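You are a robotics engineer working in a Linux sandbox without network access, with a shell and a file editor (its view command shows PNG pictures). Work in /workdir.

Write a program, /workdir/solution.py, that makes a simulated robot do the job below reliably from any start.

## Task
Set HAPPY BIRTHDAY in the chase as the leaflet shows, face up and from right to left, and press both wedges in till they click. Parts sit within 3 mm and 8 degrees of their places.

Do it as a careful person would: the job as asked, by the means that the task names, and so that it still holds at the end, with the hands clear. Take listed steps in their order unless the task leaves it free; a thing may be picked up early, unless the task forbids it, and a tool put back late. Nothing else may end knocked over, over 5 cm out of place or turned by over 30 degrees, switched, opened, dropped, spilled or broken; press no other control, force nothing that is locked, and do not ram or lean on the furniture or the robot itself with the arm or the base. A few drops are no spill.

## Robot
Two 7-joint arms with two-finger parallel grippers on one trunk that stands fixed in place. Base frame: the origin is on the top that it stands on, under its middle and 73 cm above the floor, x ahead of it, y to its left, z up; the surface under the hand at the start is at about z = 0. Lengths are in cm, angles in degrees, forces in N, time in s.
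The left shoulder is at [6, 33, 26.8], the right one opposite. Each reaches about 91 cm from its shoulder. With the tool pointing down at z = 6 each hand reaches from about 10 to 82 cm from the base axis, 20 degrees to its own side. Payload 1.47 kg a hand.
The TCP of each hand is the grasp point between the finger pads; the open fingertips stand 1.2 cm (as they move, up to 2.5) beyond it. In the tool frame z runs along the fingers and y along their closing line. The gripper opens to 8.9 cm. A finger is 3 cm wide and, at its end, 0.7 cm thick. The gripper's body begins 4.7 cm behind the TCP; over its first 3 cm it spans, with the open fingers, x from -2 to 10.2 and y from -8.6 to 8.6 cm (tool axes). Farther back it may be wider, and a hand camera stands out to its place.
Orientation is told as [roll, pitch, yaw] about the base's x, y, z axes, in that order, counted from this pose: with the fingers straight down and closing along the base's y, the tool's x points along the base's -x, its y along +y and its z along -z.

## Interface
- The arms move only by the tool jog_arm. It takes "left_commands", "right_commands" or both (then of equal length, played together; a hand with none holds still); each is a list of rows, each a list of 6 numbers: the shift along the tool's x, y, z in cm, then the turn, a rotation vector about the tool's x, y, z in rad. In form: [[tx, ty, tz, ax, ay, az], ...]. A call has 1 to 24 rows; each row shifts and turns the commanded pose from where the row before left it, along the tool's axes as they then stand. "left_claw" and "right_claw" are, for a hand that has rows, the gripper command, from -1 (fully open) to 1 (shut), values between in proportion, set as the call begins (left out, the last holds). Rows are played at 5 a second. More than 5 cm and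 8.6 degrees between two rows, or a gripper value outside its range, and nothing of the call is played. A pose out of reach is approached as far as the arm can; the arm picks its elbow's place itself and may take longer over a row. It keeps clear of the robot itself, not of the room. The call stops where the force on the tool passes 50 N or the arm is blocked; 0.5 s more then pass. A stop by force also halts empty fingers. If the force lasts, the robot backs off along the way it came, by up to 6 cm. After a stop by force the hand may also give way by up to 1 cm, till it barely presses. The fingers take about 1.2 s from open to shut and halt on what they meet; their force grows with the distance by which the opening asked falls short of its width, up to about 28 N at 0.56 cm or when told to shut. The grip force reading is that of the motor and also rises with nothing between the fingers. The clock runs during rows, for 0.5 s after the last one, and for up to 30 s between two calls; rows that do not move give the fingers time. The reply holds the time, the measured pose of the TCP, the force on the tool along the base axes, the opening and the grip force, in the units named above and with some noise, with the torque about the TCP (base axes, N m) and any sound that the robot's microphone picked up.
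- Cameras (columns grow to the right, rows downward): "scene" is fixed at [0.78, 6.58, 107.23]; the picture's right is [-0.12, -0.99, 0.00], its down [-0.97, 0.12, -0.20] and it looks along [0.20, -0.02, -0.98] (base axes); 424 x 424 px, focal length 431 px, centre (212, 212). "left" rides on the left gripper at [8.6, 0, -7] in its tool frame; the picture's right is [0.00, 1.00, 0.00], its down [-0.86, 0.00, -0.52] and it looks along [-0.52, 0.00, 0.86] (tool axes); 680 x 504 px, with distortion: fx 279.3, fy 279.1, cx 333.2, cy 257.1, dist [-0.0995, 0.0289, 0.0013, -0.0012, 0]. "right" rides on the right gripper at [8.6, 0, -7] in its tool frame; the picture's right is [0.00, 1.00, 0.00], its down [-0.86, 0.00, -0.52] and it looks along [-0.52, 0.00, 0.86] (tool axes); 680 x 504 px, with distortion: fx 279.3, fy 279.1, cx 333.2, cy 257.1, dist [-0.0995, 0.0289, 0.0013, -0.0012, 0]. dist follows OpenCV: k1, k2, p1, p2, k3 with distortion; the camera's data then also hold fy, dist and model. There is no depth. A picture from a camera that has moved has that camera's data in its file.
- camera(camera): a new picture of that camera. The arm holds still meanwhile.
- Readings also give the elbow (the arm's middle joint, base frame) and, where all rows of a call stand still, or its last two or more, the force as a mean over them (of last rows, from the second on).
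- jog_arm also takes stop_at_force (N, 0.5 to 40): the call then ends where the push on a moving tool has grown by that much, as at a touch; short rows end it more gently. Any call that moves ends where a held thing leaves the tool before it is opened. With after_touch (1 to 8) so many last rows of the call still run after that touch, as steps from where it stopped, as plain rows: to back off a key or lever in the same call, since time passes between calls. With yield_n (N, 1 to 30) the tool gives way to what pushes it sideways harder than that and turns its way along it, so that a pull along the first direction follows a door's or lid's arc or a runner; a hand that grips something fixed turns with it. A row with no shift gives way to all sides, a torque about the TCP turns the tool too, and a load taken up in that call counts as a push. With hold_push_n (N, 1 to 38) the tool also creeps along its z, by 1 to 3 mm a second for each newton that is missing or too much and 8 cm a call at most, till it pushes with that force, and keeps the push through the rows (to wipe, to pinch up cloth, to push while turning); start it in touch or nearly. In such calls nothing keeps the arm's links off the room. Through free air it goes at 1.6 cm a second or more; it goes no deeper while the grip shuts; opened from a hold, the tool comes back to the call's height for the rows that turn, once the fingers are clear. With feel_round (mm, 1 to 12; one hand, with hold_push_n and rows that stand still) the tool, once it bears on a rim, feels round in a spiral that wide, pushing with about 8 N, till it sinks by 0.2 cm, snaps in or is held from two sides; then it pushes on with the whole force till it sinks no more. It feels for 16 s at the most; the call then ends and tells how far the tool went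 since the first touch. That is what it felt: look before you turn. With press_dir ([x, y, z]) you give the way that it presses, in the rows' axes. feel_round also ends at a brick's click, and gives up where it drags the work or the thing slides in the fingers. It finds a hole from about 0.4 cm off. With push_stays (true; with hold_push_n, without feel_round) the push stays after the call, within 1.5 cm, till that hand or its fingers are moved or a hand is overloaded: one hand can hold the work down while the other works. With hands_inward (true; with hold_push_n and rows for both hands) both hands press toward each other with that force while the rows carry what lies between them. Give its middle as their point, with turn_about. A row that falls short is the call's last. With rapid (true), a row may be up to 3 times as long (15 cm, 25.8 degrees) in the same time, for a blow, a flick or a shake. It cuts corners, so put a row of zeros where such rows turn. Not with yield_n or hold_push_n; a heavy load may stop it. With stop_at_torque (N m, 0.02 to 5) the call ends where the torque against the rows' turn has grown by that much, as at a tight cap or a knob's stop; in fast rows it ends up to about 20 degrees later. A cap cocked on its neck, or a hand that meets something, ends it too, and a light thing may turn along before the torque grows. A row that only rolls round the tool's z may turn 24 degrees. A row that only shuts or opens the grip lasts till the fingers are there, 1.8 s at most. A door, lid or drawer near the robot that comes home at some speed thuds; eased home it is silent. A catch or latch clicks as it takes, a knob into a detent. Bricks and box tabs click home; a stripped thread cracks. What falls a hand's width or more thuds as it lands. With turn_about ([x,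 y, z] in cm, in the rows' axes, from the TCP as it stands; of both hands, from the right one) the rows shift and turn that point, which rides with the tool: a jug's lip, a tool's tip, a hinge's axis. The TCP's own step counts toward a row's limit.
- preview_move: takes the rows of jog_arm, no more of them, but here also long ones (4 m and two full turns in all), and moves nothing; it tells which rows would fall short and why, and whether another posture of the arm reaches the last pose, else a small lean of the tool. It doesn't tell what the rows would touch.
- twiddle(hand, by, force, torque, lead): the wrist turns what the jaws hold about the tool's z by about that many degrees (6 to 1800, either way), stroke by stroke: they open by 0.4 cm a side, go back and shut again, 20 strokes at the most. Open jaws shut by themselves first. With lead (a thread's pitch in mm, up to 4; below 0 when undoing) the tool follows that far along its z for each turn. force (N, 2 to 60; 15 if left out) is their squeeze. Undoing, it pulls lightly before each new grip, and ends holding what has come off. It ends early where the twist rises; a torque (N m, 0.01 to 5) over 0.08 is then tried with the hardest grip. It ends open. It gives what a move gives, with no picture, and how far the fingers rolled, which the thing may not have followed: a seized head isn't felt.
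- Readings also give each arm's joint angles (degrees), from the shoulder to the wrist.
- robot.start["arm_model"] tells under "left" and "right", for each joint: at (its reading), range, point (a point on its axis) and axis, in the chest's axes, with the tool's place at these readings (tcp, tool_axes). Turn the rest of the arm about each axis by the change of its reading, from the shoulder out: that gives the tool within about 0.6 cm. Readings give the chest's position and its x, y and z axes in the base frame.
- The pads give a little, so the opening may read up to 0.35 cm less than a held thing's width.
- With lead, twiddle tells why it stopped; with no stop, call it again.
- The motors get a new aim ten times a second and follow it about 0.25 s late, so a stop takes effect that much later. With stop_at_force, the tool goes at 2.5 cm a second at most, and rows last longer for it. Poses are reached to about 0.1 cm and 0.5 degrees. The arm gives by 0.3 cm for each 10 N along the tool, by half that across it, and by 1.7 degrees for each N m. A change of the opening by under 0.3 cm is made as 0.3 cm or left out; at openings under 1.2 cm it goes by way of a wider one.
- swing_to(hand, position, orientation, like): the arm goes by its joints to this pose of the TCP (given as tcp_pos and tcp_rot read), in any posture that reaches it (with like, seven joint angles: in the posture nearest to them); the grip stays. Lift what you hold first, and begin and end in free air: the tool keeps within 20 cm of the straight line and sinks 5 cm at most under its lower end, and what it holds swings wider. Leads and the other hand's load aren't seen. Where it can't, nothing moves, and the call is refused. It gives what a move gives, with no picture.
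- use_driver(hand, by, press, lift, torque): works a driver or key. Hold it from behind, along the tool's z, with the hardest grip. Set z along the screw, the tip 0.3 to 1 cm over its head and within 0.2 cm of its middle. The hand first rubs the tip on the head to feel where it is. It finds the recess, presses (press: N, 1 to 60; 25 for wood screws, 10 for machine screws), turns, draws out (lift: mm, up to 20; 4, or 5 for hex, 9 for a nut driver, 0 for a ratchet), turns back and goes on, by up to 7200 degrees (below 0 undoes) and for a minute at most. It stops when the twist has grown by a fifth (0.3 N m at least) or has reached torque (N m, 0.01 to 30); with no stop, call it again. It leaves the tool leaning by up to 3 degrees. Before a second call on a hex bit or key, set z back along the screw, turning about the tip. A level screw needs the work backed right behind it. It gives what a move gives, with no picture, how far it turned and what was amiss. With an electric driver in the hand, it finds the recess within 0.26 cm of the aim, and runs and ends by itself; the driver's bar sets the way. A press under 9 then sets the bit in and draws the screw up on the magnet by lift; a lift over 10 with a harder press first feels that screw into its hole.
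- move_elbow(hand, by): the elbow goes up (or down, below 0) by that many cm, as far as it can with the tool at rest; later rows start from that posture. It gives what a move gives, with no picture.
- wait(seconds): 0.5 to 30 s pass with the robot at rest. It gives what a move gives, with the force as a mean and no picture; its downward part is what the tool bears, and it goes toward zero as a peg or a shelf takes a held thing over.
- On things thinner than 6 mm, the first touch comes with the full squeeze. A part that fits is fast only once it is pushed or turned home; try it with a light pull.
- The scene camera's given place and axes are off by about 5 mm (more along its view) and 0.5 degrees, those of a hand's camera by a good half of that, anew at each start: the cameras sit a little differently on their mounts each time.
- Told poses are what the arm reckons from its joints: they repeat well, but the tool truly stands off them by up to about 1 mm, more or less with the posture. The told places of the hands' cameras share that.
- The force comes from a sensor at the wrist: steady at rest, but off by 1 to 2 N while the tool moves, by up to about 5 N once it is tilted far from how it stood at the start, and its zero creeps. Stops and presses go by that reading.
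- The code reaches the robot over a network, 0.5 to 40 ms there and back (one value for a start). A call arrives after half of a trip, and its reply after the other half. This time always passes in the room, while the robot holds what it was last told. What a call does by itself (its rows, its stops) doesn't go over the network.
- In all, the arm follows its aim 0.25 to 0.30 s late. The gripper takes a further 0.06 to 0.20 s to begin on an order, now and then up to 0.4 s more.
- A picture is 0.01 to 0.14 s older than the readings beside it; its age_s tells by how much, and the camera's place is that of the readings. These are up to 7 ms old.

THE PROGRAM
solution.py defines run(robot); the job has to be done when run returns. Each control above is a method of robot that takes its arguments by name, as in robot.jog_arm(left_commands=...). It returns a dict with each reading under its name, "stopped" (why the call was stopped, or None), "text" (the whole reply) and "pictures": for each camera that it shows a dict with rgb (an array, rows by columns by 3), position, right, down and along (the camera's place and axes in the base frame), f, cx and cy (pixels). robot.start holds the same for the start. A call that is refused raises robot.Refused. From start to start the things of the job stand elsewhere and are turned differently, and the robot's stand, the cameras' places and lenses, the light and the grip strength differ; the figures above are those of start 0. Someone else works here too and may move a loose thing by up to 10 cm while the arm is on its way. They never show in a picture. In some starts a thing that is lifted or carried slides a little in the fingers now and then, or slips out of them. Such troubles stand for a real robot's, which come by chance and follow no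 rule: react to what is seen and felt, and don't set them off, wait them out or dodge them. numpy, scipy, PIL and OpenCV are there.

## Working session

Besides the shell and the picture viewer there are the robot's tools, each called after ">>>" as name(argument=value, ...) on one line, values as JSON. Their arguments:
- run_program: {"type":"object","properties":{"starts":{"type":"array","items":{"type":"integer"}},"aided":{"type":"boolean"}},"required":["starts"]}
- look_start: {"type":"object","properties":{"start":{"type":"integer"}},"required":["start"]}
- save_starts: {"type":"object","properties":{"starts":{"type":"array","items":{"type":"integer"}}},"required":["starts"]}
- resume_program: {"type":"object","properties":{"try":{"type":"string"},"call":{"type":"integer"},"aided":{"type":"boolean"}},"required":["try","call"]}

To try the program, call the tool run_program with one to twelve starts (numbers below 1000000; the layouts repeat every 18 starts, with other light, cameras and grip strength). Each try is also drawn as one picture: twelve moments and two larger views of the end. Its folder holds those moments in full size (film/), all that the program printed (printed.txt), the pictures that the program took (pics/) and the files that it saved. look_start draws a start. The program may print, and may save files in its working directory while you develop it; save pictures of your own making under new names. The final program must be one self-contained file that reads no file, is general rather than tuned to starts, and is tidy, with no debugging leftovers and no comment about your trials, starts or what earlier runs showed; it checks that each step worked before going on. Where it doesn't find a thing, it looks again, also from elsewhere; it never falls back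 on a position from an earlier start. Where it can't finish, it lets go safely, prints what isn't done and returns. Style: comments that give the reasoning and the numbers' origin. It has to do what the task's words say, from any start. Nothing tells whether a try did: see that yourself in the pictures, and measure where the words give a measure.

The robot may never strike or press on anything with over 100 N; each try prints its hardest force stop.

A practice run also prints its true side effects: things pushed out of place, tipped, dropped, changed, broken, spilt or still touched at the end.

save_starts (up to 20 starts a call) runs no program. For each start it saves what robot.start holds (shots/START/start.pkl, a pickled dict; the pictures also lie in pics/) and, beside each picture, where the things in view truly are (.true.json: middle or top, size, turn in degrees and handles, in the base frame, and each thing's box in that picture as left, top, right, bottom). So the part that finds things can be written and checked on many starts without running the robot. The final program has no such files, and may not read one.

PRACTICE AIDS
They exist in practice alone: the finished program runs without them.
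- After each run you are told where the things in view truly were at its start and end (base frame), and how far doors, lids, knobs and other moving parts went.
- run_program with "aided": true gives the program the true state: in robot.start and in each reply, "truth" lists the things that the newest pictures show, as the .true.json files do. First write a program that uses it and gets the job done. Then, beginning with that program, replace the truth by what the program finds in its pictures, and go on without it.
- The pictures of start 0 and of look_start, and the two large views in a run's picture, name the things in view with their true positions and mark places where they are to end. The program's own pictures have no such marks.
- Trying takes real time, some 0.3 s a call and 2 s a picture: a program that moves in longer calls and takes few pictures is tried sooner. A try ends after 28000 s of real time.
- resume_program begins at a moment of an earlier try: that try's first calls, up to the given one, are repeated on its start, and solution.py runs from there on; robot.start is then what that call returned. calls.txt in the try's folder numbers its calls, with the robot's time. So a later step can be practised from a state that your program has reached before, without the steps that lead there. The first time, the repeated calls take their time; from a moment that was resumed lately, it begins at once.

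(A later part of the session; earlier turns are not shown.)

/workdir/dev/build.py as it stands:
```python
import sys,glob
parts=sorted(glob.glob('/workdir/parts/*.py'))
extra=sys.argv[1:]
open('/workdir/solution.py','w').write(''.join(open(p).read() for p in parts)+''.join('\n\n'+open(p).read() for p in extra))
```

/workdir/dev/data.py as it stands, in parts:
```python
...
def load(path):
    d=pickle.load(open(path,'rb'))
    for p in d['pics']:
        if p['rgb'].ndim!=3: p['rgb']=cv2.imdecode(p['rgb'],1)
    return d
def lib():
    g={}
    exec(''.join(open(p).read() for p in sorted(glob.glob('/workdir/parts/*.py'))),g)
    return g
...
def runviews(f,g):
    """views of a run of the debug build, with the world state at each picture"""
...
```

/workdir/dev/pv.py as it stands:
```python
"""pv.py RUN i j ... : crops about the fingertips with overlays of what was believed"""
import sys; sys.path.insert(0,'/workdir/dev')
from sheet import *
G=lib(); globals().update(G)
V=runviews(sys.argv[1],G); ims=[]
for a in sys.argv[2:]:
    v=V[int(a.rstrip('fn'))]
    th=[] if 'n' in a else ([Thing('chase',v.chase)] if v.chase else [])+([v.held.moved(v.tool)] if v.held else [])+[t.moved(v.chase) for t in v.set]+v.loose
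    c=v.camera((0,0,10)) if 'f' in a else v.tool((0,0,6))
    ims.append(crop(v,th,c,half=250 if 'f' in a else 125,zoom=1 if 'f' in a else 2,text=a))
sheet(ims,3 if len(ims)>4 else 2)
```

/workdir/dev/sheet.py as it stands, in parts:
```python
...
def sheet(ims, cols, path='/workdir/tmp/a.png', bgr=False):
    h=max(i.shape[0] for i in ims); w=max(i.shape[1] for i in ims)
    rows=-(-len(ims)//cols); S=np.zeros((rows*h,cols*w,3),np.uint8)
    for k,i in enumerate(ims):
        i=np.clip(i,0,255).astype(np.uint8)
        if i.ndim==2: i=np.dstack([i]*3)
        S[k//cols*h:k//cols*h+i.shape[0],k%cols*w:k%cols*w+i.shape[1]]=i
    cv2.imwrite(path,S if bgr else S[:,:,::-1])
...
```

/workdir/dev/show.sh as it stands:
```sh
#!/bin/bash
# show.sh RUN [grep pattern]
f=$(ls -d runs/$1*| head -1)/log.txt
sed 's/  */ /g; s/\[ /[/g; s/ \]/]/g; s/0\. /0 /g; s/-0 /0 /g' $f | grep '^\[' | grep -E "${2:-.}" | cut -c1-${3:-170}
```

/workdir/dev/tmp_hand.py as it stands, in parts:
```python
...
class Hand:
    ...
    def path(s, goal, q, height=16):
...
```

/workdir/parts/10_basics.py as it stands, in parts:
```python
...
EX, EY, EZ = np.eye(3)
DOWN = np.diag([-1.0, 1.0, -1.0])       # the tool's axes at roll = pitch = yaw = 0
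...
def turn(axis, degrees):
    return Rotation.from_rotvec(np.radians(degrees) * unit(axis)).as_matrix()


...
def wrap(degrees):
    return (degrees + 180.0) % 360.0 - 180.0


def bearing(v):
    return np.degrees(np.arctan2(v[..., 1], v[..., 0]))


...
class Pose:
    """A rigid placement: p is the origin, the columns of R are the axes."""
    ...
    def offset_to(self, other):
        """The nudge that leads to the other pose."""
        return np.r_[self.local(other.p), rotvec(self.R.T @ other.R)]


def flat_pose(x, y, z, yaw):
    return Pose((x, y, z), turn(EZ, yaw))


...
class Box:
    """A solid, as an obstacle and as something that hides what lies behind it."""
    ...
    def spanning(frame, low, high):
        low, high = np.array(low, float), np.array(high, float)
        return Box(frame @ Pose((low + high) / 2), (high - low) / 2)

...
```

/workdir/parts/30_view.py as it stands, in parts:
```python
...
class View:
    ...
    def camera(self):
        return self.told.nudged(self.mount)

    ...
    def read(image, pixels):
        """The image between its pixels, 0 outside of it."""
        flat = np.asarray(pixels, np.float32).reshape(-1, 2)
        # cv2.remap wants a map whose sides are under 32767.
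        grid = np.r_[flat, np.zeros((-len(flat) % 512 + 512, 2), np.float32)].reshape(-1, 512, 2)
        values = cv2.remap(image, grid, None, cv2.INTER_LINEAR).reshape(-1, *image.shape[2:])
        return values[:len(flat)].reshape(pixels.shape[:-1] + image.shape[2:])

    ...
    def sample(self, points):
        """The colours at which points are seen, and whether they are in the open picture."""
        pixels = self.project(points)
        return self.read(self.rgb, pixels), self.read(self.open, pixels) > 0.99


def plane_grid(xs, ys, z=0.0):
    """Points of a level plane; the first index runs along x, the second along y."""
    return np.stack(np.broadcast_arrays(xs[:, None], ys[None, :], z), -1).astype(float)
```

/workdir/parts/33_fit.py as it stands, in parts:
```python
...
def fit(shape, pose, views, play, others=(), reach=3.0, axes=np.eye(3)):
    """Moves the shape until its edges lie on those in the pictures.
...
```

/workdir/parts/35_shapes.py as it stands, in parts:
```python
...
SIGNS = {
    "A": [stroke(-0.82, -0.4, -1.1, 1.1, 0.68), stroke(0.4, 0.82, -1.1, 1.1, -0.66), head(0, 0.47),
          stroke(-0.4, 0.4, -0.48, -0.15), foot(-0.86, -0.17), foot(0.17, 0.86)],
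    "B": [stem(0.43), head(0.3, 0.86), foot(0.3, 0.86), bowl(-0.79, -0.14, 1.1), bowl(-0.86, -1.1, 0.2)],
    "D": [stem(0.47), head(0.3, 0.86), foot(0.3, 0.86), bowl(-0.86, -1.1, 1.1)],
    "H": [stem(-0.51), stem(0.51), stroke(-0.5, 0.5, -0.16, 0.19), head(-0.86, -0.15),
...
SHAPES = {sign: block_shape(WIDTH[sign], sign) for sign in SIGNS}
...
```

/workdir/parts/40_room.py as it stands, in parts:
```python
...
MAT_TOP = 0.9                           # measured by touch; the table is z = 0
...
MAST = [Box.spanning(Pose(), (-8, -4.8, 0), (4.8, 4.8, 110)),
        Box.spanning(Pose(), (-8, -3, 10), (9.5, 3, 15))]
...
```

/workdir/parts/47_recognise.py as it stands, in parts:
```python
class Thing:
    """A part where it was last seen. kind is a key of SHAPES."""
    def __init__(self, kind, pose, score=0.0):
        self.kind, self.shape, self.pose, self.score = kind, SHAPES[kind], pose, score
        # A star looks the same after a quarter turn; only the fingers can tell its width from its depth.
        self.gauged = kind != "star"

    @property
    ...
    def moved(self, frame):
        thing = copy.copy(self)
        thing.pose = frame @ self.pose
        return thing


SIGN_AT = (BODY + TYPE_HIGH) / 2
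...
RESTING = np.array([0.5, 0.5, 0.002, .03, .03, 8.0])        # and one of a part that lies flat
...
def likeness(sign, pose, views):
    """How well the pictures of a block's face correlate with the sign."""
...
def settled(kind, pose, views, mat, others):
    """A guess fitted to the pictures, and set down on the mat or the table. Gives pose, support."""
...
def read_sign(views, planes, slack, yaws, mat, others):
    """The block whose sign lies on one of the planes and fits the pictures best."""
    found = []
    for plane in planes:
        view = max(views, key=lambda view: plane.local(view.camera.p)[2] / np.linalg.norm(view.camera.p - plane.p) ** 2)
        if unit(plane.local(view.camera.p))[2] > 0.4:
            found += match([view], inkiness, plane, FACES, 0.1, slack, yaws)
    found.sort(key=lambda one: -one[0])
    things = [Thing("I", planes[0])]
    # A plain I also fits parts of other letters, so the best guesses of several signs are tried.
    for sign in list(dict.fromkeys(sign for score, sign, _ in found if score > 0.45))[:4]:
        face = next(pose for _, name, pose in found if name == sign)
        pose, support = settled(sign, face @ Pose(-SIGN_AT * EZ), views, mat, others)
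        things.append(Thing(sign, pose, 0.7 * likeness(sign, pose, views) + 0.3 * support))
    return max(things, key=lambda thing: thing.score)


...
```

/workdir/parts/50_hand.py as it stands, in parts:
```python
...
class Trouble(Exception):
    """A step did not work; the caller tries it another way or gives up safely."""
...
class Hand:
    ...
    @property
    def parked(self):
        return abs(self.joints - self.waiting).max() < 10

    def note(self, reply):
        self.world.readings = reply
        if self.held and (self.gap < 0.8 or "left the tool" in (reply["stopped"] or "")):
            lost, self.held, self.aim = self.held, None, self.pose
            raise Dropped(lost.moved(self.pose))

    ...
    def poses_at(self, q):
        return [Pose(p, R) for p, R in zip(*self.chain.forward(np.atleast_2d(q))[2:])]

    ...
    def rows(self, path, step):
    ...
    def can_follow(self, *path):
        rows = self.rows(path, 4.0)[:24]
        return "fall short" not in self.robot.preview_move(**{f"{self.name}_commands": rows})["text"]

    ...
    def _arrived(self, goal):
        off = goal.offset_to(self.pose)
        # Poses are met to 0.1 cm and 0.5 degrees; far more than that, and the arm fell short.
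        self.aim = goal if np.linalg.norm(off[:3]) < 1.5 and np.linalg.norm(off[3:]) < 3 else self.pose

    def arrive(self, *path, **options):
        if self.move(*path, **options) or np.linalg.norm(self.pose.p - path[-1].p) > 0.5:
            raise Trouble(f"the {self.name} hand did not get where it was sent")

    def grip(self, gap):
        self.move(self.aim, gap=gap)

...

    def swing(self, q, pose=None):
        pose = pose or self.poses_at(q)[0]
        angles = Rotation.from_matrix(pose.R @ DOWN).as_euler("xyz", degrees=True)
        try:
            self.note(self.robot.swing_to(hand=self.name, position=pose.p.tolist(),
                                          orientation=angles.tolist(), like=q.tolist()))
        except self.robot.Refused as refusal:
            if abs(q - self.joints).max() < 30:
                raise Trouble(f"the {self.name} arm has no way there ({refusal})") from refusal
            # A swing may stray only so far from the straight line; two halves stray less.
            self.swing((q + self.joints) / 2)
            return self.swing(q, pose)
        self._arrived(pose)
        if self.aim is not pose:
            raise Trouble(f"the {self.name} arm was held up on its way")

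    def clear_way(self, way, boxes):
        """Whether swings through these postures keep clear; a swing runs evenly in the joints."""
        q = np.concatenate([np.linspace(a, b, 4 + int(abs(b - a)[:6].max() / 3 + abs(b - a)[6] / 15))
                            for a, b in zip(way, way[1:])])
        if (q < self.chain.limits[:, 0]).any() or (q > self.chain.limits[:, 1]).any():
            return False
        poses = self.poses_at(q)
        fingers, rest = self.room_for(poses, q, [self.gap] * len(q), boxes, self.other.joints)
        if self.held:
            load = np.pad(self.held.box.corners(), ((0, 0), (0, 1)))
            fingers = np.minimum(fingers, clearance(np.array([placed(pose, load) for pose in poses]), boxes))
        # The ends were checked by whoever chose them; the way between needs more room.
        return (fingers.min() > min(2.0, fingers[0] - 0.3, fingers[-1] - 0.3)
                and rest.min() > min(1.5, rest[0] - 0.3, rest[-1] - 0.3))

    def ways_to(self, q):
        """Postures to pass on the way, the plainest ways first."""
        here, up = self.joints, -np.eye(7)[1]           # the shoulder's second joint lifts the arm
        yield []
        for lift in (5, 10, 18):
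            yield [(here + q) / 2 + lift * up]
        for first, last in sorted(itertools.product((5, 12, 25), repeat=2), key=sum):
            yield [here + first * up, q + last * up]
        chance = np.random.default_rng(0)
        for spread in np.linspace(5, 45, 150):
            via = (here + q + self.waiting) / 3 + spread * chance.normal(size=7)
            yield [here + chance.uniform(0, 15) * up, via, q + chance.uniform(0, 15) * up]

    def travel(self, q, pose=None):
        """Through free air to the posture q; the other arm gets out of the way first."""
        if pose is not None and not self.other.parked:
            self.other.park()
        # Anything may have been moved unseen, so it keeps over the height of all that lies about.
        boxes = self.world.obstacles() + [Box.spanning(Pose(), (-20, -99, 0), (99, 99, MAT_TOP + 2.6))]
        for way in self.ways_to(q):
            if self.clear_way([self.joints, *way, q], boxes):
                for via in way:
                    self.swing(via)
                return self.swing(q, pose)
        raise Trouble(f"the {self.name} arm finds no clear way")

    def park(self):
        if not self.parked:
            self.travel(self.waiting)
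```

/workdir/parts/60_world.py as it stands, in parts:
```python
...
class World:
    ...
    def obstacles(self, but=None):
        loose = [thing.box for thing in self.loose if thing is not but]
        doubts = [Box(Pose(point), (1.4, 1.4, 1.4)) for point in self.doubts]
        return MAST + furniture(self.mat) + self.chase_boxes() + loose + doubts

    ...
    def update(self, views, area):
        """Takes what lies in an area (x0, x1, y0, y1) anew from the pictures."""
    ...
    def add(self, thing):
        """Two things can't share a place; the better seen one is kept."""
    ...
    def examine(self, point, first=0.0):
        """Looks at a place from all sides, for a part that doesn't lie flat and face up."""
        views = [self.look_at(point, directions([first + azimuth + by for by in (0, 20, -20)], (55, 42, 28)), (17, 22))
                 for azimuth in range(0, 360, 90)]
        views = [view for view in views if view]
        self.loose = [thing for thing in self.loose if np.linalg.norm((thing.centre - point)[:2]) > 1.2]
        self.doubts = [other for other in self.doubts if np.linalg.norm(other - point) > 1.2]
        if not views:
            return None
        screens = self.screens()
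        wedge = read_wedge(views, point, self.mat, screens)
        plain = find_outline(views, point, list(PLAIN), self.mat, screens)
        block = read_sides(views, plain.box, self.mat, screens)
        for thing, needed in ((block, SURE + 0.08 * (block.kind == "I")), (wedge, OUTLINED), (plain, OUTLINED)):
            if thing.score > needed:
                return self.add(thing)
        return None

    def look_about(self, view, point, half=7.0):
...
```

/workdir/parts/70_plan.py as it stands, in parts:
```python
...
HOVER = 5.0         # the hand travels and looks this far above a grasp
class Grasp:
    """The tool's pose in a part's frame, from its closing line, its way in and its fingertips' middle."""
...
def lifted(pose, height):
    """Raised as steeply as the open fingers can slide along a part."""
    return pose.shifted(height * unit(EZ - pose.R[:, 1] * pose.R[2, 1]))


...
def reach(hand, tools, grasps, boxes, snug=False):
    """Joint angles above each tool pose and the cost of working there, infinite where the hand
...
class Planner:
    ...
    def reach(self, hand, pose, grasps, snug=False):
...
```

```bash
cd /workdir && cat runs/013_start1/calls.txt | tail -22 | head -14; cat > solution.py <<'E'
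import numpy as np
def run(robot):
    def tell(r,w): print(w,r['time'],r['right_tcp_pos'],r['right_tcp_rot'],r['right_ft_force'],r['right_moment'],r['right_finger_gap'],(r.get('stopped') or '')[:60])
    tell(robot.start,'start')
    robot.camera(camera='right')
    tell(robot.jog_arm(right_commands=[[0]*6],right_claw=1-3.15/4.45),'open')
    tell(robot.jog_arm(right_commands=[[0]*6]),'still')
    robot.camera(camera='right')
E
```

```text
95 191.7 s jog_arm
96 191.7 s camera
97 191.9 s preview_move
98 193.2 s jog_arm
99 195.2 s jog_arm
100 196.6 s jog_arm
101 197.9 s jog_arm
102 202.5 s swing_to
103 202.5 s camera
104 203.3 s jog_arm
105 205.1 s jog_arm
106 208.5 s jog_arm
107 210.3 s jog_arm
108 210.3 s camera
```

>>> resume_program(try="012_start1", call=108)

```text
start 1: the program ran to its end; ended at 215 s after 4 calls; force stops 0; side effects: none; picture: runs/014_start1/film.png
truly, at the start (base frame, cm): type chase middle [29.3, -10.2, 1.9], turned -81.0 degrees; spacing bar middle [41.0, -12.0, 1.6], turned -90.0 degrees; star block middle [45.6, -18.5, 2.1], turned -109.0 degrees; letter h block middle [32.7, 24.0, 2.1], turned 153.0 degrees; letter a block middle [15.5, -5.5, 1.2], turned -85.0 degrees; letter p block middle [42.4, 22.3, 2.1], turned 6.0 degrees; letter p block middle [47.9, -35.0, 2.1], turned 105.0 degrees; letter y block middle [14.2, 14.2, 1.2], turned -144.0 degrees; star block middle [10.4, 6.5, 1.2], turned 18.0 degrees; letter b block middle [48.3, 11.8, 2.1], turned -42.0 degrees; letter i block middle [37.0, -24.2, 2.1], turned -162.0 degrees; letter r block middle [29.3, -28.0, 2.1], turned 114.0 degrees; letter t block middle [14.8, -17.7, 1.2], turned -26.0 degrees; letter h block middle [45.3, -44.8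, 2.1], turned 74.0 degrees; letter d block middle [40.7, -42.0, 2.1], turned -86.0 degrees; letter a block middle [32.0, -42.9, 2.1], turned -108.0 degrees
truly, at the end (base frame, cm): type chase middle [29.3, -10.2, 1.9], turned -81.0 degrees; spacing bar middle [29.3, -10.2, 2.7], turned 99.0 degrees; star block middle [32.5, -16.8, 3.2], turned 100.0 degrees; letter h block middle [32.7, 24.0, 2.1], turned 153.0 degrees; letter a block middle [15.5, -5.5, 1.2], turned -85.0 degrees; letter p block middle [42.4, 22.3, 2.1], turned 6.0 degrees; letter p block middle [47.9, -35.0, 2.1], turned 105.0 degrees; letter y block middle [14.2, 14.2, 1.2], turned -144.0 degrees; star block middle [10.4, 6.5, 1.2], turned 18.0 degrees; letter b block middle [48.3, 11.8, 2.1], turned -42.0 degrees; letter i block middle [37.0, -24.2, 2.1], turned -162.0 degrees; letter r block middle [29.3, -28.0, 2.1], turned 114.0 degrees; letter t block middle [14.8, -17.7, 1.2], turned -26.0 degrees; letter d block middle [40.7, -42.0, 2.1], turned -86.0 degrees; letter y block middle [31.0, 13.0, 2.1], turned 8.0 degrees; locking wedge middle [46.3, -3.9, 1.6], turned -20.0 degrees
start 213.0 [32.41, -16.52, 5.98] [0.1, -1.9, -80.4] [0.3, 0.2, 0.2] [0.05, 0.05, -0.03] 2.59 
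open 214.0 [32.41, -16.52, 5.98] [0.1, -1.9, -80.4] [0.2, -0.2, 0.0] [0.03, 0.03, -0.01] 3.18 
still 214.8 [32.41, -16.52, 5.98] [0.1, -1.9, -80.4] [0.1, -0.1, 0.2] [0.01, 0.01, -0.02] 3.18
```

```bash
cd /workdir
cat > dev/oracle.py <<'E'
import pickle
def run(robot):
    w=World(robot); w.mat=Pose((135,0,0)); 
    for h in w.hands: h.grip(3.9)
    w.obstacles=lambda but=None: MAST+[Box.spanning(Pose(),(20,-40,0),(52,40,.9))]
    for h in w.hands: h.park()
    rng=np.random.default_rng(1); out=[]
    for h in w.hands:
        sh=[x.chain.shoulder for x in w.hands]; n=0
        while n<130:
            c=sh[rng.integers(2)]; r=rng.uniform(9,20); a=rng.uniform(-100,100)
            p=np.array([c[0]+r*np.cos(np.radians(a)),c[1]+r*np.sin(np.radians(a)),3.6])
            if abs(p[1])>46: continue
            R=turn(EZ,rng.uniform(0,360))@turn(EY,rng.choice([0,0,0,20,-20,35,-35,45]))@DOWN
            tool=Pose(p,R); g=Grasp(EY,-EZ,np.zeros(3),2.6)
            q,cost=reach(h,[tool],[g],MAST)
            if not np.isfinite(cost[0]): continue
            over=lifted(tool,HOVER); res=''
            try:
                h.travel(q[0],over)
                res=robot.preview_move(**{h.name+'_commands':h.rows([tool],4.0)})['text']
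            except Trouble as t: res='TROUBLE '+str(t)
            n+=3; out.append((h.name,tool.p,tool.R,q[0],h.joints,cost[0],res))
            if 'TROUBLE' in res: 
                d=h.aim.offset_to(over); res+=' // '+robot.preview_move(**{h.name+'_commands':[[*d[:3],*np.radians(d[3:])]]})['text']
                out[-1]=out[-1][:-1]+(res,)
            pickle.dump(out,open('oracle.pkl','wb'))
            try: h.park()
            except Trouble as t: print('park',t)
E
python3 dev/build.py dev/oracle.py
```

```text
(no output)
```

>>> run_program(starts=[16], aided=true)

```text
start 16: the program ran to its end; ended at 633 s after 326 calls; force stops 0; side effects: none; picture: runs/015_start16/film.png
truly, at the start (base frame, cm): type chase middle [24.5, 3.0, 1.9], turned -90.0 degrees; spacing bar middle [36.0, 3.0, 1.6], turned -90.0 degrees; star block middle [41.5, 1.6, 2.1], turned -61.0 degrees; letter h block middle [29.0, 29.9, 2.1], turned -137.0 degrees; letter a block middle [11.3, 12.9, 1.2], turned -81.0 degrees; letter p block middle [33.4, 34.3, 2.1], turned 31.0 degrees; letter p block middle [38.0, -32.5, 2.1], turned 175.0 degrees; star block middle [16.6, 26.4, 2.1], turned -155.0 degrees; letter b block middle [43.6, 27.9, 2.1], turned 84.0 degrees; letter i block middle [30.1, -18.8, 2.1], turned -105.0 degrees; letter r block middle [19.0, -23.3, 2.1], turned -44.0 degrees; letter t block middle [7.9, -20.2, 1.2], turned -110.0 degrees; letter h block middle [26.7, -32.7, 2.1], turned 85.0 degrees; letter d block middle [27.9, -28.0, 2.1], turned -158.0 degrees; letter a block middle [38.5, -26.9, 2.1], turned 155.0 degrees; letter y block middle [23.4, 19.2, 2.1], turned 89.0 degrees
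truly, at the end (base frame, cm): type chase middle [24.5, 3.0, 1.9], turned -90.0 degrees; spacing bar middle [36.0, 3.0, 1.6], turned -90.0 degrees; star block middle [41.5, 1.6, 2.1], turned -61.0 degrees; letter h block middle [29.0, 29.9, 2.1], turned -137.0 degrees; letter a block middle [11.3, 12.9, 1.2], turned -81.0 degrees; letter p block middle [33.4, 34.3, 2.1], turned 31.0 degrees; letter p block middle [38.0, -32.5, 2.1], turned 175.0 degrees; letter y block middle [19.0, 34.0, 2.1], turned 23.0 degrees; star block middle [16.6, 26.4, 2.1], turned -154.0 degrees; letter b block middle [43.6, 27.9, 2.1], turned 84.0 degrees; letter i block middle [30.1, -18.8, 2.1], turned -105.0 degrees; letter r block middle [19.0, -23.3, 2.1], turned -44.0 degrees; letter t block middle [7.9, -20.2, 1.2], turned -110.0 degrees; letter h block middle [26.7, -32.7, 2.1], turned 85.0 degrees; letter d block middle [27.9, -28.0, 2.1], turned -158.0 degrees; letter a block middle [38.5, -26.9, 2.1], turned 156.0 degrees
park the right arm was held up on its way
```

```bash
cd /workdir && python3 - <<'E'
import sys; sys.path.insert(0,'/workdir/dev')
from data import *
G=lib(); globals().update(G); np.set_printoptions(precision=1,suppress=True,linewidth=220)
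O=pickle.load(open('runs/015_start16/oracle.pkl','rb')); print(len(O))
class F: pass
r=F(); r.start=pickle.load(open('shots/16/start.pkl','rb')); w=World(r)
print([h.chain.shoulder for h in w.hands]); print(O[0][-1][:600])
for name,p,R,q,j,c,res in O:
    bad='TROUBLE' in res or 'fall short' in res
    if bad:
        sh=min((h.chain.shoulder for h in w.hands),key=lambda s:np.linalg.norm(s[:2]-p[:2]))
        print(name,p[:2],'r %.1f'%np.linalg.norm((p-sh)[:2]),'cam bearing rel base %.0f'%wrap(bearing(R[:,0])-bearing(sh-p)),'lean %.0f'%np.degrees(np.arcsin(R[2,0])),q,'c%.1f'%c,res.replace('\n',' ')[:330])
E
```

```text
88
[array([ 6. , 33. , 26.8]), array([  6. , -33. ,  26.8])]
every row is in reach
left [  9.9 -19.8] r 13.7 cam bearing rel base 154 lean 0 [ 40.6  32.1  50.  111.9 -31.7  50.7 154.8] c1.4 TROUBLE the left arm has no way there (it found no way there; nothing moved) // left hand would fall short: row 1 (row 1: the arm would meet the other arm; short by 2.4 cm and 2.0 degrees; no clear posture reaches the last pose from here; it does with the tool turned by [-15.0, -1.0, 0.0] degrees about the base axes)
left [ 22.9 -36.4] r 17.2 cam bearing rel base 87 lean 0 [ 61.1  72.3  50.   37.4 -47.4  82.6 -15.6] c1.0 TROUBLE the left arm was held up on its way // left hand would fall short: row 1 (row 1: joint 7 at its end (1 is at the shoulder); short by 30.2 cm and 87.0 degrees; another posture of the arm reaches the last pose)
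left [ 17.4 -42.3] r 14.7 cam bearing rel base 102 lean 45 [ 60.3  53.3  25.   80.3  36.   19.9 -78.1] c2.7 left hand would fall short: row 1, 2 (row 1: the arm would meet the robot's body; short by 0.5 cm and 0.0 degrees; no clear posture reaches the last pose from here; it does with the tool turned by [-6.0, 12.0, -8.0] degrees about the base axes)
left [ 16.4 -32.1] r 10.4 cam bearing rel base -170 lean -20 [58.  48.6 25.  75.8  1.8 58.2 89.5] c1.5 TROUBLE the left arm has no way there (it found no way there; nothing moved) // left hand would fall short: row 1 (row 1: the arm would meet the robot's body; short by 0.3 cm and 0.0 degrees; no clear posture reaches the last pose from here)
left [ 16.  -42.4] r 13.8 cam bearing rel base 82 lean 35 [ 62.5  64.   25.   54.5  13.1  51.5 -76.9] c1.9 left hand would fall short: row 2 (row 2: the arm would meet the robot's body; short by 1.9 cm and 0.0 degrees; no clear posture reaches the last pose from here)
left [ 22.6 -41.1] r 18.5 cam bearing rel base -79 lean -20 [ 61.1  59.1  25.   61.  -14.6  45.9 155.5] c0.8 TROUBLE the left arm was held up on its way // every row is in reach
right [20.6 29. ] r 15.1 cam bearing rel base 89 lean -20 [  53.5   33.6   25.   105.8  -31.2   26.  -154.9] c1.4 right hand would fall short: row 2 (row 2: the arm would meet the robot's body; short by 0.6 cm and 0.0 degrees; no clear posture reaches the last pose from here; it does with the tool turned by [-7.0, 13.0, 4.0] degrees about the base axes)
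right [ 14.7 -28.2] r 9.9 cam bearing rel base 174 lean -35 [ 25.5 -29.3   0.  170.3   1.5  74.    1.7] c2.5 TROUBLE the right arm has no way there (it found no way there; nothing moved) // right hand would fall short: row 1 (row 1: the arm would meet the robot's body; short by 1.7 cm and 2.0 degrees; no clear posture reaches the last pose from here)
right [17.1 31.9] r 11.2 cam bearing rel base 129 lean -35 [ 54.5  37.2  25.  102.9  31.9  22.8 101.2] c2.1 TROUBLE the right arm has no way there (it found no way there; nothing moved) // right hand would fall short: row 1 (row 1: the arm would meet the robot's body; short by 1.4 cm and 2.0 degrees; no clear posture reaches the last pose from here)
right [  8.6 -18. ] r 15.2 cam bearing rel base -107 lean -35 [112.1 -30.    0.  171.7 -23.8  68.1 -25.9] c1.3 TROUBLE the right arm finds no clear way // every row is in reach
right [  5.7 -18.9] r 14.1 cam bearing rel base -130 lean -35 [114.7 -24.9   0.  167.8 -15.9  70.  -16.7] c1.5 TROUBLE the right arm finds no clear way // every row is in reach
right [  3.8 -17.7] r 15.5 cam bearing rel base 123 lean -20 [ 37.4 -58.9  50.  172.7  47.9  83.7   2.5] c2.5 TROUBLE the right arm has no way there (it found no way there; nothing moved) // every row is in reach
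right [16.1 29.3] r 10.8 cam bearing rel base -177 lean -35 [70.  42.3  0.  84.4 40.3 62.2 64.8] c1.4 TROUBLE the right arm has no way there (it found no way there; nothing moved) // every row is in reach
right [16.7 30.9] r 10.9 cam bearing rel base -5 lean 45 [  66.7   49.5    0.    75.2   48.    70.8 -120.2] c1.3 TROUBLE the right arm has no way there (it found no way there; nothing moved) // every row is in reach
```

```bash
cd /workdir && cat > dev/t_orc.py <<'E'
import sys; sys.path.insert(0,'/workdir/dev')
from data import *
G=lib(); globals().update(G); np.set_printoptions(precision=1,suppress=True,linewidth=220)
O=[o for f in glob.glob('runs/*/oracle.pkl') for o in pickle.load(open(f,'rb'))]
class F: pass
r=F(); r.start=pickle.load(open('shots/16/start.pkl','rb')); w=World(r)
rows=[]
pts=np.array([(0,0,2),(0,0,-2),(0,0,-6),(0,5,-6),(0,-5,-6),(0,0,-11),(0,0,-16),(0,0,-21),(0,0,-26),(9,0,-8),(-4,0,-10)])
for name,p,R,q,j,c,res in O:
    bad='no way there' in res or 'would meet' in res
    sh=min((h.chain.shoulder for h in w.hands),key=lambda s:np.linalg.norm(s[:2]-p[:2]))
    T=Pose(p,R)
    if 'TROUBLE' in res: T=lifted(T,5)
    P=T(pts)-sh; d=np.linalg.norm(P[:,:2],axis=1)
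    rows.append((d[:9].min(),bad,name[0],sh[1],d,T(pts)[[0,6,8],2],res[-40:] if bad else ''))
for x in sorted(rows,key=lambda x:x[0])[:40]: print('%.1f'%x[0],'BAD' if x[1] else '   ',x[2],int(x[3]),x[4],x[5])
E
python3 dev/t_orc.py; grep -c . runs/015_start16/calls.txt
```

```text
8.6     l 33 [ 8.6 10.9 13.2 14.2 14.  16.1 18.9 21.8 24.7 21.7 12.2] [ 2.  16.7 24.9]
8.8 BAD r -32 [ 8.8 11.1 13.3 13.9 14.6 16.2 19.1 21.9 24.8 21.9 12.4] [ 7.  21.7 29.9]
9.4 BAD l -32 [15.  14.4 14.4  9.4 19.4 15.1 16.5 18.6 21.  14.8 15.9] [ 2.2 14.9 22. ]
9.5 BAD r 33 [ 9.5 12.3 15.1 16.2 15.6 18.6 22.2 25.7 29.2 10.2 20.7] [ 7.2 19.9 27. ]
9.6 BAD r 33 [ 9.6 11.9 14.2 15.3 14.9 17.1 19.9 22.8 25.7 22.7 13.2] [ 7.  21.7 29.9]
9.7     l 33 [ 9.7 11.8 14.1 13.8 16.  16.9 19.7 22.5 25.4 22.5 13.1] [ 2.  16.7 24.9]
9.7 BAD l -32 [ 9.7 11.1 12.4 14.1 12.7 14.1 15.8 17.5 19.2 21.5 10.1] [ 6.7 23.6 33. ]
9.7     r -32 [12.  12.7 13.7 18.2  9.7 15.4 17.4 19.6 21.9 11.8 17.2] [ 2.  16.7 24.9]
10.1     r 33 [13.5 13.8 14.5 10.1 19.3 15.8 17.5 19.4 21.6 19.4 14.2] [ 2.  16.7 24.9]
10.1     r 33 [14.1 14.1 14.8 10.1 19.6 16.2 18.3 20.7 23.4 14.  17.4] [ 2.2 14.9 22. ]
10.2 BAD l -32 [13.7 14.  14.7 10.2 19.4 15.9 17.6 19.5 21.7 13.7 17.5] [ 2.  16.7 24.9]
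10.3 BAD r 33 [15.2 15.1 15.2 10.3 20.2 15.5 16.  16.6 17.4 18.6 15.1] [ 1.7 18.6 28. ]
10.5 BAD r 33 [10.5 11.9 13.6 11.1 17.3 15.9 18.4 21.  23.6 20.9 12.9] [ 7.  21.7 29.9]
10.6     r -32 [12.3 13.1 14.3 10.6 18.6 16.1 18.2 20.5 22.9 20.4 13.8] [ 2.  16.7 24.9]
10.6     r 33 [13.7 13.7 13.7 17.7 10.6 13.7 13.7 13.7 13.7 20.9 11.3] [ 1.6 19.6 29.6]
10.7     l -32 [10.7 12.  13.4 14.1 14.5 15.1 16.8 18.5 20.2 22.5 11. ] [ 1.7 18.6 28. ]
10.9     l 33 [11.8 12.8 14.2 10.9 18.3 16.2 18.4 20.8 23.3 20.8 13.6] [ 2.  16.7 24.9]
10.9     l 33 [10.9 13.2 15.4 16.9 15.5 18.3 21.1 24.  26.8 23.9 14.5] [ 2.  16.7 24.9]
11.0     l 33 [11.  13.1 15.2 14.4 17.5 18.  20.7 23.5 26.4  9.5 20.6] [ 2.  16.7 24.9]
11.1     r -32 [13.6 14.2 15.3 11.1 19.8 17.2 19.6 22.4 25.3 13.7 18.6] [ 2.2 14.9 22. ]
11.2     l -32 [11.2 13.1 15.2 17.9 13.7 17.8 20.5 23.2 26.  23.1 14.3] [ 2.  16.7 24.9]
11.4     r 33 [17.1 16.6 16.1 11.4 20.9 15.6 15.3 15.2 15.3 20.  15.2] [ 1.7 18.6 28. ]
11.8     l -32 [18.5 16.8 15.3 19.4 11.8 13.6 12.5 11.9 12.  11.9 15.9] [ 2.  16.7 24.9]
11.8     l -32 [11.8 13.9 16.  18.4 14.9 18.7 21.4 24.2 27.  10.5 21.2] [ 2.  16.7 24.9]
11.9     r 33 [11.9 14.  16.2 18.3 15.4 18.9 21.7 24.5 27.3 24.4 15.2] [ 2.  16.7 24.9]
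12.0     l -32 [12.  13.9 15.9 18.7 14.3 18.5 21.1 23.9 26.6 10.8 21. ] [ 2.  16.7 24.9]
12.2     l -32 [12.2 13.9 15.7 19.  13.5 18.1 20.7 23.3 26.  11.1 20.5] [ 2.  16.7 24.9]
12.2     r 33 [16.4 16.4 16.4 20.9 12.2 16.4 16.4 16.4 16.4 22.1 14.9] [ 1.6 19.6 29.6]
12.2     l -32 [14.  14.8 15.6 19.7 12.2 16.8 18.  19.3 20.7 12.2 19.3] [ 1.7 18.6 28. ]
12.2     l -32 [17.2 17.2 17.2 12.2 22.2 17.2 17.2 17.2 17.2 19.  17.9] [ 6.6 24.6 34.6]
12.3     l -32 [17.  17.  17.  21.8 12.3 17.  17.  17.  17.  16.8 18.5] [ 1.6 19.6 29.6]
12.4 BAD l -32 [13.7 13.7 13.7 12.4 16.6 13.7 13.7 13.7 13.7 22.2 10.3] [ 6.6 24.6 34.6]
12.4     r -32 [14.9 15.6 16.6 21.1 12.4 18.1 20.  22.  24.3 22.  16.1] [ 7.  21.7 29.9]
12.6     l -32 [17.1 17.  17.4 12.6 22.3 18.5 20.2 22.3 24.7 17.  19.4] [ 2.2 14.9 22. ]
12.7     l 33 [18.3 17.9 17.7 22.7 12.7 18.  18.6 19.7 21.1 19.7 17.7] [ 2.  16.7 24.9]
13.0     r 33 [14.3 14.3 14.3 13.  17.1 14.3 14.3 14.3 14.3 22.8 10.8] [ 1.6 19.6 29.6]
13.1     l 33 [15.3 16.1 17.2 21.6 13.1 18.8 20.7 22.8 25.  22.7 16.7] [ 2.  16.7 24.9]
13.1 BAD r -32 [15.1 15.8 16.7 13.1 20.8 17.8 19.  20.3 21.6 23.5 15.3] [ 6.7 23.6 33. ]
13.2     l -32 [18.6 18.4 18.2 23.2 13.2 18.1 18.2 18.5 18.9 19.6 18.6] [ 6.7 23.6 33. ]
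13.3     l -32 [18.2 18.2 18.2 13.3 23.2 18.2 18.2 18.2 18.2 19.8 18.9] [ 1.6 19.6 29.6]
305
```

```bash
cd /workdir && python3 - <<'E'
import pickle,numpy as np
O=pickle.load(open('runs/015_start16/oracle.pkl','rb'))
sel=[(n,p.tolist(),R.tolist(),q.tolist()) for n,p,R,q,j,c,res in O if 'held up' in res or ('no way' in res and 'every row' in res)]
i=[k for k,o in enumerate(O) if 'finds no clear' in o[-1]][0]
sel.append((O[i-1][0],O[i-1][1].tolist(),O[i-1][2].tolist(),O[i-1][3].tolist()))
open('dev/oracle2.py','w').write('''
SEL=%r
def run(robot):
    np.set_printoptions(precision=1,suppress=True,linewidth=200)
    class R:
        start=robot.start; Refused=robot.Refused
        def __getattr__(s,k):
            def g(**kw):
                try: r=getattr(robot,k)(**kw)
                except robot.Refused as e: print('  refused',np.array(kw['like']),file=L); raise
                if k=='swing_to': print('  swing',np.array(kw['like']),np.array(r[kw['hand']+'_joint angles']),np.array(r[kw['hand']+'_tcp_pos'])-kw['position'],r['time'],r['stopped'],file=L)
                return r
            return g
    L=open('log.txt','w')
    w=World(R()); w.mat=Pose((135,0,0))
    for h in w.hands: h.grip(3.9)
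    w.obstacles=lambda but=None: MAST+[Box.spanning(Pose(),(20,-40,0),(52,40,.9))]
    for h in w.hands: h.park()
    for n,p,Rr,q in SEL:
        h=[h for h in w.hands if h.name==n][0]; print(n,np.array(p),file=L)
        try: h.travel(np.array(q),lifted(Pose(p,Rr),HOVER))
        except Trouble as t: print(t,file=L)
        try: h.park()
        except Trouble as t: print('park',t,file=L)
    L.close()
''' % sel)
E
python3 dev/build.py dev/oracle2.py
```

```text
(no output)
```

>>> run_program(starts=[16], aided=true)

```text
start 16: the program ran to its end; ended at 65 s after 41 calls; force stops 0; side effects: none; picture: runs/016_start16/film.png
truly, at the start (base frame, cm): type chase middle [24.5, 3.0, 1.9], turned -90.0 degrees; spacing bar middle [36.0, 3.0, 1.6], turned -90.0 degrees; star block middle [41.5, 1.6, 2.1], turned -61.0 degrees; letter h block middle [29.0, 29.9, 2.1], turned -137.0 degrees; letter a block middle [11.3, 12.9, 1.2], turned -81.0 degrees; letter p block middle [33.4, 34.3, 2.1], turned 31.0 degrees; letter p block middle [38.0, -32.5, 2.1], turned 175.0 degrees; star block middle [16.6, 26.4, 2.1], turned -155.0 degrees; letter b block middle [43.6, 27.9, 2.1], turned 84.0 degrees; letter i block middle [30.1, -18.8, 2.1], turned -105.0 degrees; letter r block middle [19.0, -23.3, 2.1], turned -44.0 degrees; letter t block middle [7.9, -20.2, 1.2], turned -110.0 degrees; letter h block middle [26.7, -32.7, 2.1], turned 85.0 degrees; letter d block middle [27.9, -28.0, 2.1], turned -158.0 degrees; letter a block middle [38.5, -26.9, 2.1], turned 155.0 degrees; letter y block middle [23.4, 19.2, 2.1], turned 89.0 degrees
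truly, at the end (base frame, cm): type chase middle [24.5, 3.0, 1.9], turned -90.0 degrees; spacing bar middle [36.0, 3.0, 1.6], turned -90.0 degrees; star block middle [41.5, 1.6, 2.1], turned -61.0 degrees; letter h block middle [29.0, 29.9, 2.1], turned -137.0 degrees; letter a block middle [11.3, 12.9, 1.2], turned -81.0 degrees; letter p block middle [33.4, 34.3, 2.1], turned 31.0 degrees; letter p block middle [38.0, -32.5, 2.1], turned 175.0 degrees; letter y block middle [19.1, 39.1, 2.1], turned 26.0 degrees; star block middle [16.6, 26.4, 2.1], turned -155.0 degrees; letter b block middle [43.6, 27.9, 2.1], turned 84.0 degrees; letter i block middle [30.1, -18.8, 2.1], turned -105.0 degrees; letter r block middle [19.0, -23.3, 2.1], turned -44.0 degrees; letter t block middle [7.9, -20.2, 1.2], turned -110.0 degrees; letter h block middle [26.7, -32.7, 2.1], turned 85.0 degrees; letter d block middle [27.9, -28.0, 2.1], turned -158.0 degrees; letter a block middle [38.5, -26.9, 2.1], turned 155.0 degrees
```

```bash
cd /workdir && sed 's/  */ /g' runs/016_start16/log.txt | cut -c1-250
```

```text
 swing [ 13.9 -55.9 0. 121.8 -4.7 94.6 12.7] [ 13.5 -55.9 0. 121.8 -4.4 94.5 12.2] [ 0. 0. -0.] 6.3 None
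 swing [ 13.9 -55.9 0. 121.8 -4.7 94.6 12.7] [ 13.4 -55.9 0.2 121.8 -4.5 94.6 12.4] [-0. 0. 0.] 10.1 None
left [ 22.9 -36.4 3.6]
 swing [ 13.4 -60.9 0. 121.8 -4.4 94.5 12.3] [ 13.3 -61. 0. 121.8 -4.4 94.4 12.2] [-0. 0. 0.] 12.0 None
 swing [ -7.2 21.8 15.3 100.6 42.3 71.3 70.3] [ -5.7 17.8 14.5 101.4 42.6 68.7 68.3] [ 0.8 -0.3 2.7] 14.4 None
the left arm was held up on its way
 swing [ 13.9 -55.9 0. 121.8 -4.7 94.6 12.7] [ 13.4 -55.8 0. 121.7 -4.3 94.7 12.4] [ 0. -0. -0.] 16.7 None
left [ 22.6 -41.1 3.6]
 swing [ 13.4 -68.9 0. 121.7 -4.3 94.7 12.4] [ 13.2 -69. 0. 121.7 -4.1 94.7 12.2] [-0. -0. 0.] 18.0 None
 swing [ 27.5 -8.3 20.8 112.9 0.5 80.7 52.5] [ 26.5 -8.1 21.8 112.7 0.4 80.8 52.7] [ 0. -0.1 -0. ] 20.0 None
 swing [ 61.1 58.2 25. 61. -14.6 45.9 155.5] [ 61.7 57.7 23.8 61.1 -13.4 45.5 155.2] [ 0.1 -0.1 0.3] 22.8 None
 swing [ 61.1 59.1 25. 61. -14.6 45.9 155.5] [ 61.6 58.3 23.8 61.6 -13.3 44.9 154.9] [ 0.1 -0.2 0.5] 23.5 None
 swing [ 61.6 57.7 23.8 61.6 -13.3 44.9 154.9] [ 61.7 57.7 23.6 61.6 -13.1 44.9 154.9] [ 0. -0. -0.1] 24.5 None
 swing [ 18.7 -13.8 15.8 100.4 -16.1 85. 49.9] [ 18.3 -13.8 16.1 100.4 -16. 85.1 49.8] [-0. 0. -0.] 27.5 None
 swing [ 13.9 -66.8 0. 121.8 -4.7 94.6 12.7] [ 47.2 -39.7 -5.4 99.9 158.3 -93.8 -143.9] [-0. 0. -0.] 34.0 None
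 swing [ 13.9 -55.9 0. 121.8 -4.7 94.6 12.7] [ 13.5 -56. 0.2 121.8 -4.7 94.6 12.7] [-0.1 0. 0. ] 39.5 None
right [ 3.8 -17.7 3.6]
 swing [ 13.4 -66.8 0.2 121.8 -4.5 94.6 12.3] [ 13.2 -66.8 0.3 121.8 -4.5 94.6 12.2] [-0. 0. 0.] 40.6 None
 swing [ 22.2 -57.5 19.9 139.3 10.2 92.8 15.7] [ 21.8 -57.7 20.2 139.3 10.3 92.9 15.6] [-0. -0. -0.] 41.8 None
 refused [ 37.4 -67. 50. 172.7 47.9 83.7 2.5]
 swing [ 29.6 -62.4 35.1 156. 29.1 88.3 9. ] [ 31.1 -62. 34.4 156.2 28.3 87.7 10.2] [-0. -0. 0.] 43.0 None
 refused [ 37.4 -67. 50. 172.7 47.9 83.7 2.5]
the right arm has no way there (it found no way there; nothing moved)
 swing [ 13.9 -55.9 0. 121.8 -4.7 94.6 12.7] [ 13.5 -55.8 0. 121.6 -4.3 94.7 12.5] [0. 0. 0.1] 44.5 None
right [16.1 29.3 3.6]
 refused [70. 42.3 0. 84.4 40.3 62.2 64.8]
 swing [ 41.7 -6.7 0. 103. 18. 78.5 38.7] [ 41.4 -7. 0.3 103.2 17.9 78.4 38.8] [-0. -0.1 0.1] 47.0 None
 refused [70. 42.3 0. 84.4 40.3 62.2 64.8]
 swing [55.7 17.7 0.1 93.8 29.1 70.3 51.8] [53.9 17.6 2.2 93.9 28.5 70.1 52.1] [ 0. -0.1 -0. ] 48.3 None
 refused [70. 42.3 0. 84.4 40.3 62.2 64.8]
the right arm has no way there (it found no way there; nothing moved)
 swing [ 13.9 -55.9 0. 121.8 -4.7 94.6 12.7] [ 13.4 -55.8 0.1 121.7 -4.5 94.6 12.6] [ 0. 0. -0.] 51.3 None
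right [16.7 30.9 3.6]
 refused [ 66.7 49.5 0. 75.2 48. 70.8 -120.2]
 swing [ 40.1 -3.2 0.1 98.5 21.7 82.7 -53.8] [ 37.5 -2.9 2.5 98.2 21.9 82.9 -54.2] [ 0. 0. -0.1] 53.4 None
 refused [ 66.7 49.5 0. 75.2 48. 70.8 -120.2]
 swing [ 52.1 23.3 1.2 86.7 34.9 76.9 -87.2] [ 49.9 23.4 4.2 86.7 33.8 76.4 -86.6] [-0. 0. -0.1] 55.0 None
 refused [ 66.7 49.5 0. 75.2 48. 70.8 -120.2]
 swing [ 58.3 36.4 2.1 81. 40.9 73.6 -103.4] [ 56.2 36.8 5.1 80.5 38.9 73.3 -102.3] [ 0. -0. -0.] 56.1 None
 refused [ 66.7 49.5 0. 75.2 48. 70.8 -120.2]
the right arm has no way there (it found no way there; nothing moved)
 swing [ 13.9 -55.9 0. 121.8 -4.7 94.6 12.7] [ 13.3 -55.8 0.1 121.6 -4.3 94.7 12.5] [-0. 0. 0.] 59.2 None
right [17.1 31.9 3.6]
 refused [ 54.5 37.2 25. 102.9 31.9 22.8 101.2]
 swing [ 33.9 -9.3 12.6 112.3 13.8 58.8 56.8] [ 33.8 -9.5 12.7 112.4 13.6 58.6 57. ] [ 0. -0. -0.] 61.7 None
 refused [ 54.5 37.2 25. 102.9 31.9 22.8 101.2]
 swing [ 44.1 13.8 18.9 107.7 22.8 40.7 79.1] [ 41.8 13.8 21.3 108. 22. 40.4 79.5] [ 0. -0.1 0. ] 63.1 None
 refused [ 54.5 37.2 25. 102.9 31.9 22.8 101.2]
the right arm has no way there (it found no way there; nothing moved)
 swing [ 13.9 -55.9 0. 121.8 -4.7 94.6 12.7] [ 13.5 -56. -0.1 121.8 -4.6 94.4 12.3] [ 0. -0.1 0.1] 65.3 None
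```

```bash
cd /workdir
python3 - <<'E'
def sub(path, a, b, n=1):
    path='/workdir/parts/'+path
    s=open(path).read(); assert s.count(a)>=1,(path,a); open(path,'w').write(s.replace(a,b,n))
def between(path, a, b, new):
    path='/workdir/parts/'+path
    s=open(path).read(); i=s.index(a); j=s.index(b,i) if b else len(s); open(path,'w').write(s[:i]+new+s[j:])
between('50_hand.py','    def swing(self','    def clear_way','''    def swing(self, q, pose=None):
        pose = pose or self.poses_at(q)[0]
        angles = Rotation.from_matrix(pose.R @ DOWN).as_euler("xyz", degrees=True)
        try:
            self.note(self.robot.swing_to(hand=self.name, position=pose.p.tolist(),
                                          orientation=angles.tolist(), like=q.tolist()))
        except self.robot.Refused as refusal:
            # A swing may stray only so far from the straight line; two halves stray less.
            if abs(q - self.joints).max() > 30:
                self.swing((q + self.joints) / 2)
                return self.swing(q, pose)
            # Rows may go closer to the robot's own body than swings.
            if self.can_follow(pose):
                return self.arrive(pose)
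            raise Trouble(f"the {self.name} arm has no way there") from refusal
        # The call can return while the arm is still catching up.
        for _ in range(3):
            off = pose.offset_to(self.pose)
            if np.linalg.norm(off[:3]) > 0.15 or np.linalg.norm(off[3:]) > 0.6:
                self.note(self.robot.wait(seconds=0.5))
        self._arrived(pose)
        if self.aim is not pose:
            raise Trouble(f"the {self.name} arm was held up on its way")

''')
between('50_hand.py','    def ways_to(self','    def park','''    def ways_to(self, q):
        """Postures to pass on the way, the plainest ways first."""
        # The shoulder's second joint lifts the hand, and the elbow takes it away from the body.
        here, up, out = self.joints, -np.eye(7)[1], -np.eye(7)[3]
        yield []
        for lift in (5, 10, 18):
            yield [(here + q) / 2 + lift * up]
        escapes = (5 * up, 12 * up, 14 * out, 25 * up, 8 * up + 28 * out)
        for first, last in sorted(itertools.product(range(len(escapes)), repeat=2), key=sum):
            yield [here + escapes[first], q + escapes[last]]
        chance = np.random.default_rng(0)
        for spread in np.linspace(5, 45, 100):
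            first, last = chance.permutation(escapes)[:2]
            yield [here + first, (here + q + self.waiting) / 3 + spread * chance.normal(size=7), q + last]

    def travel(self, q, pose=None):
        """Through free air to the posture q; the other arm gets out of the way first."""
        if pose is not None:
            self.other.park()
        # Anything may have been moved unseen, so it keeps over the height of all that lies about.
        boxes = self.world.obstacles() + [Box.spanning(Pose(), (-20, -99, 0), (99, 99, MAT_TOP + 2.6))]
        for _ in range(3):
            way = next((way for way in self.ways_to(q) if self.clear_way([self.joints, *way, q], boxes)), None)
            if way is None:
                break
            for via in way:
                self.swing(via)
                if abs(self.joints - via).max() > 20:       # the robot chose a posture of its own
                    break
            else:
                return self.swing(q, pose)
        raise Trouble(f"the {self.name} arm finds no clear way")

''')
sub('47_recognise.py','''        # A star looks the same after a quarter turn; only the fingers can tell its width from its depth.
        self.gauged = kind != "star"
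''','''        self.examined = False           # seen from all sides
        # A star looks the same after a quarter turn; only the fingers can tell its width from its depth.
        self.gauged = kind != "star"
''')
sub('47_recognise.py','''        pose, support = settled(sign, face @ Pose(-SIGN_AT * EZ), views, mat, others)
        things.append(Thing(sign, pose, 0.7 * likeness(sign, pose, views) + 0.3 * support))
''','''        # The star has eight points, so only the block's edges tell how it is turned.
        for yaw in (0, 45) if sign == "star" else (0,):
            pose, support = settled(sign, face @ flat_pose(0, 0, -SIGN_AT, yaw), views, mat, others)
            things.append(Thing(sign, pose, 0.7 * likeness(sign, pose, views) + 0.3 * support))
''')
sub('60_world.py','''            if thing.score > needed:
                return self.add(thing)
''','''            if thing.score > needed:
                thing.examined = True
                return self.add(thing)
''')
E
cat > dev/t_star.py <<'E'
import sys; sys.path.insert(0,'/workdir/dev')
from sheet import *
G=lib(); globals().update(G); np.set_printoptions(precision=2,suppress=True,linewidth=200)
acc=[]
for run,idx in (('012_start0',(26,27)),('012_start1',(31,)),('012_start16',(22,42))):
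    V=runviews(run,G)
    for i in idx:
        v=V[i]; t=min((t for t in v.loose if t.kind=='star'),key=lambda t:np.linalg.norm(t.centre-v.tool.p))
        p,s=fit(SHAPES['wide block'],t.pose,[v],RESTING)
        xs=np.arange(-1.6,1.6,.01)
        acc.append(v.sample(p(plane_grid(xs,xs,2.3)))[0]); 
        im=acc[-1].copy(); 
        for o in SIGNS['star']: cv2.polylines(im,[((np.array(o)[:,::-1]+1.6)*100).astype(np.int32)],True,(0,255,0),1)
        acc[-1]=im
sheet(acc,5)
E
python3 dev/t_star.py
```

```text
(no output)
```

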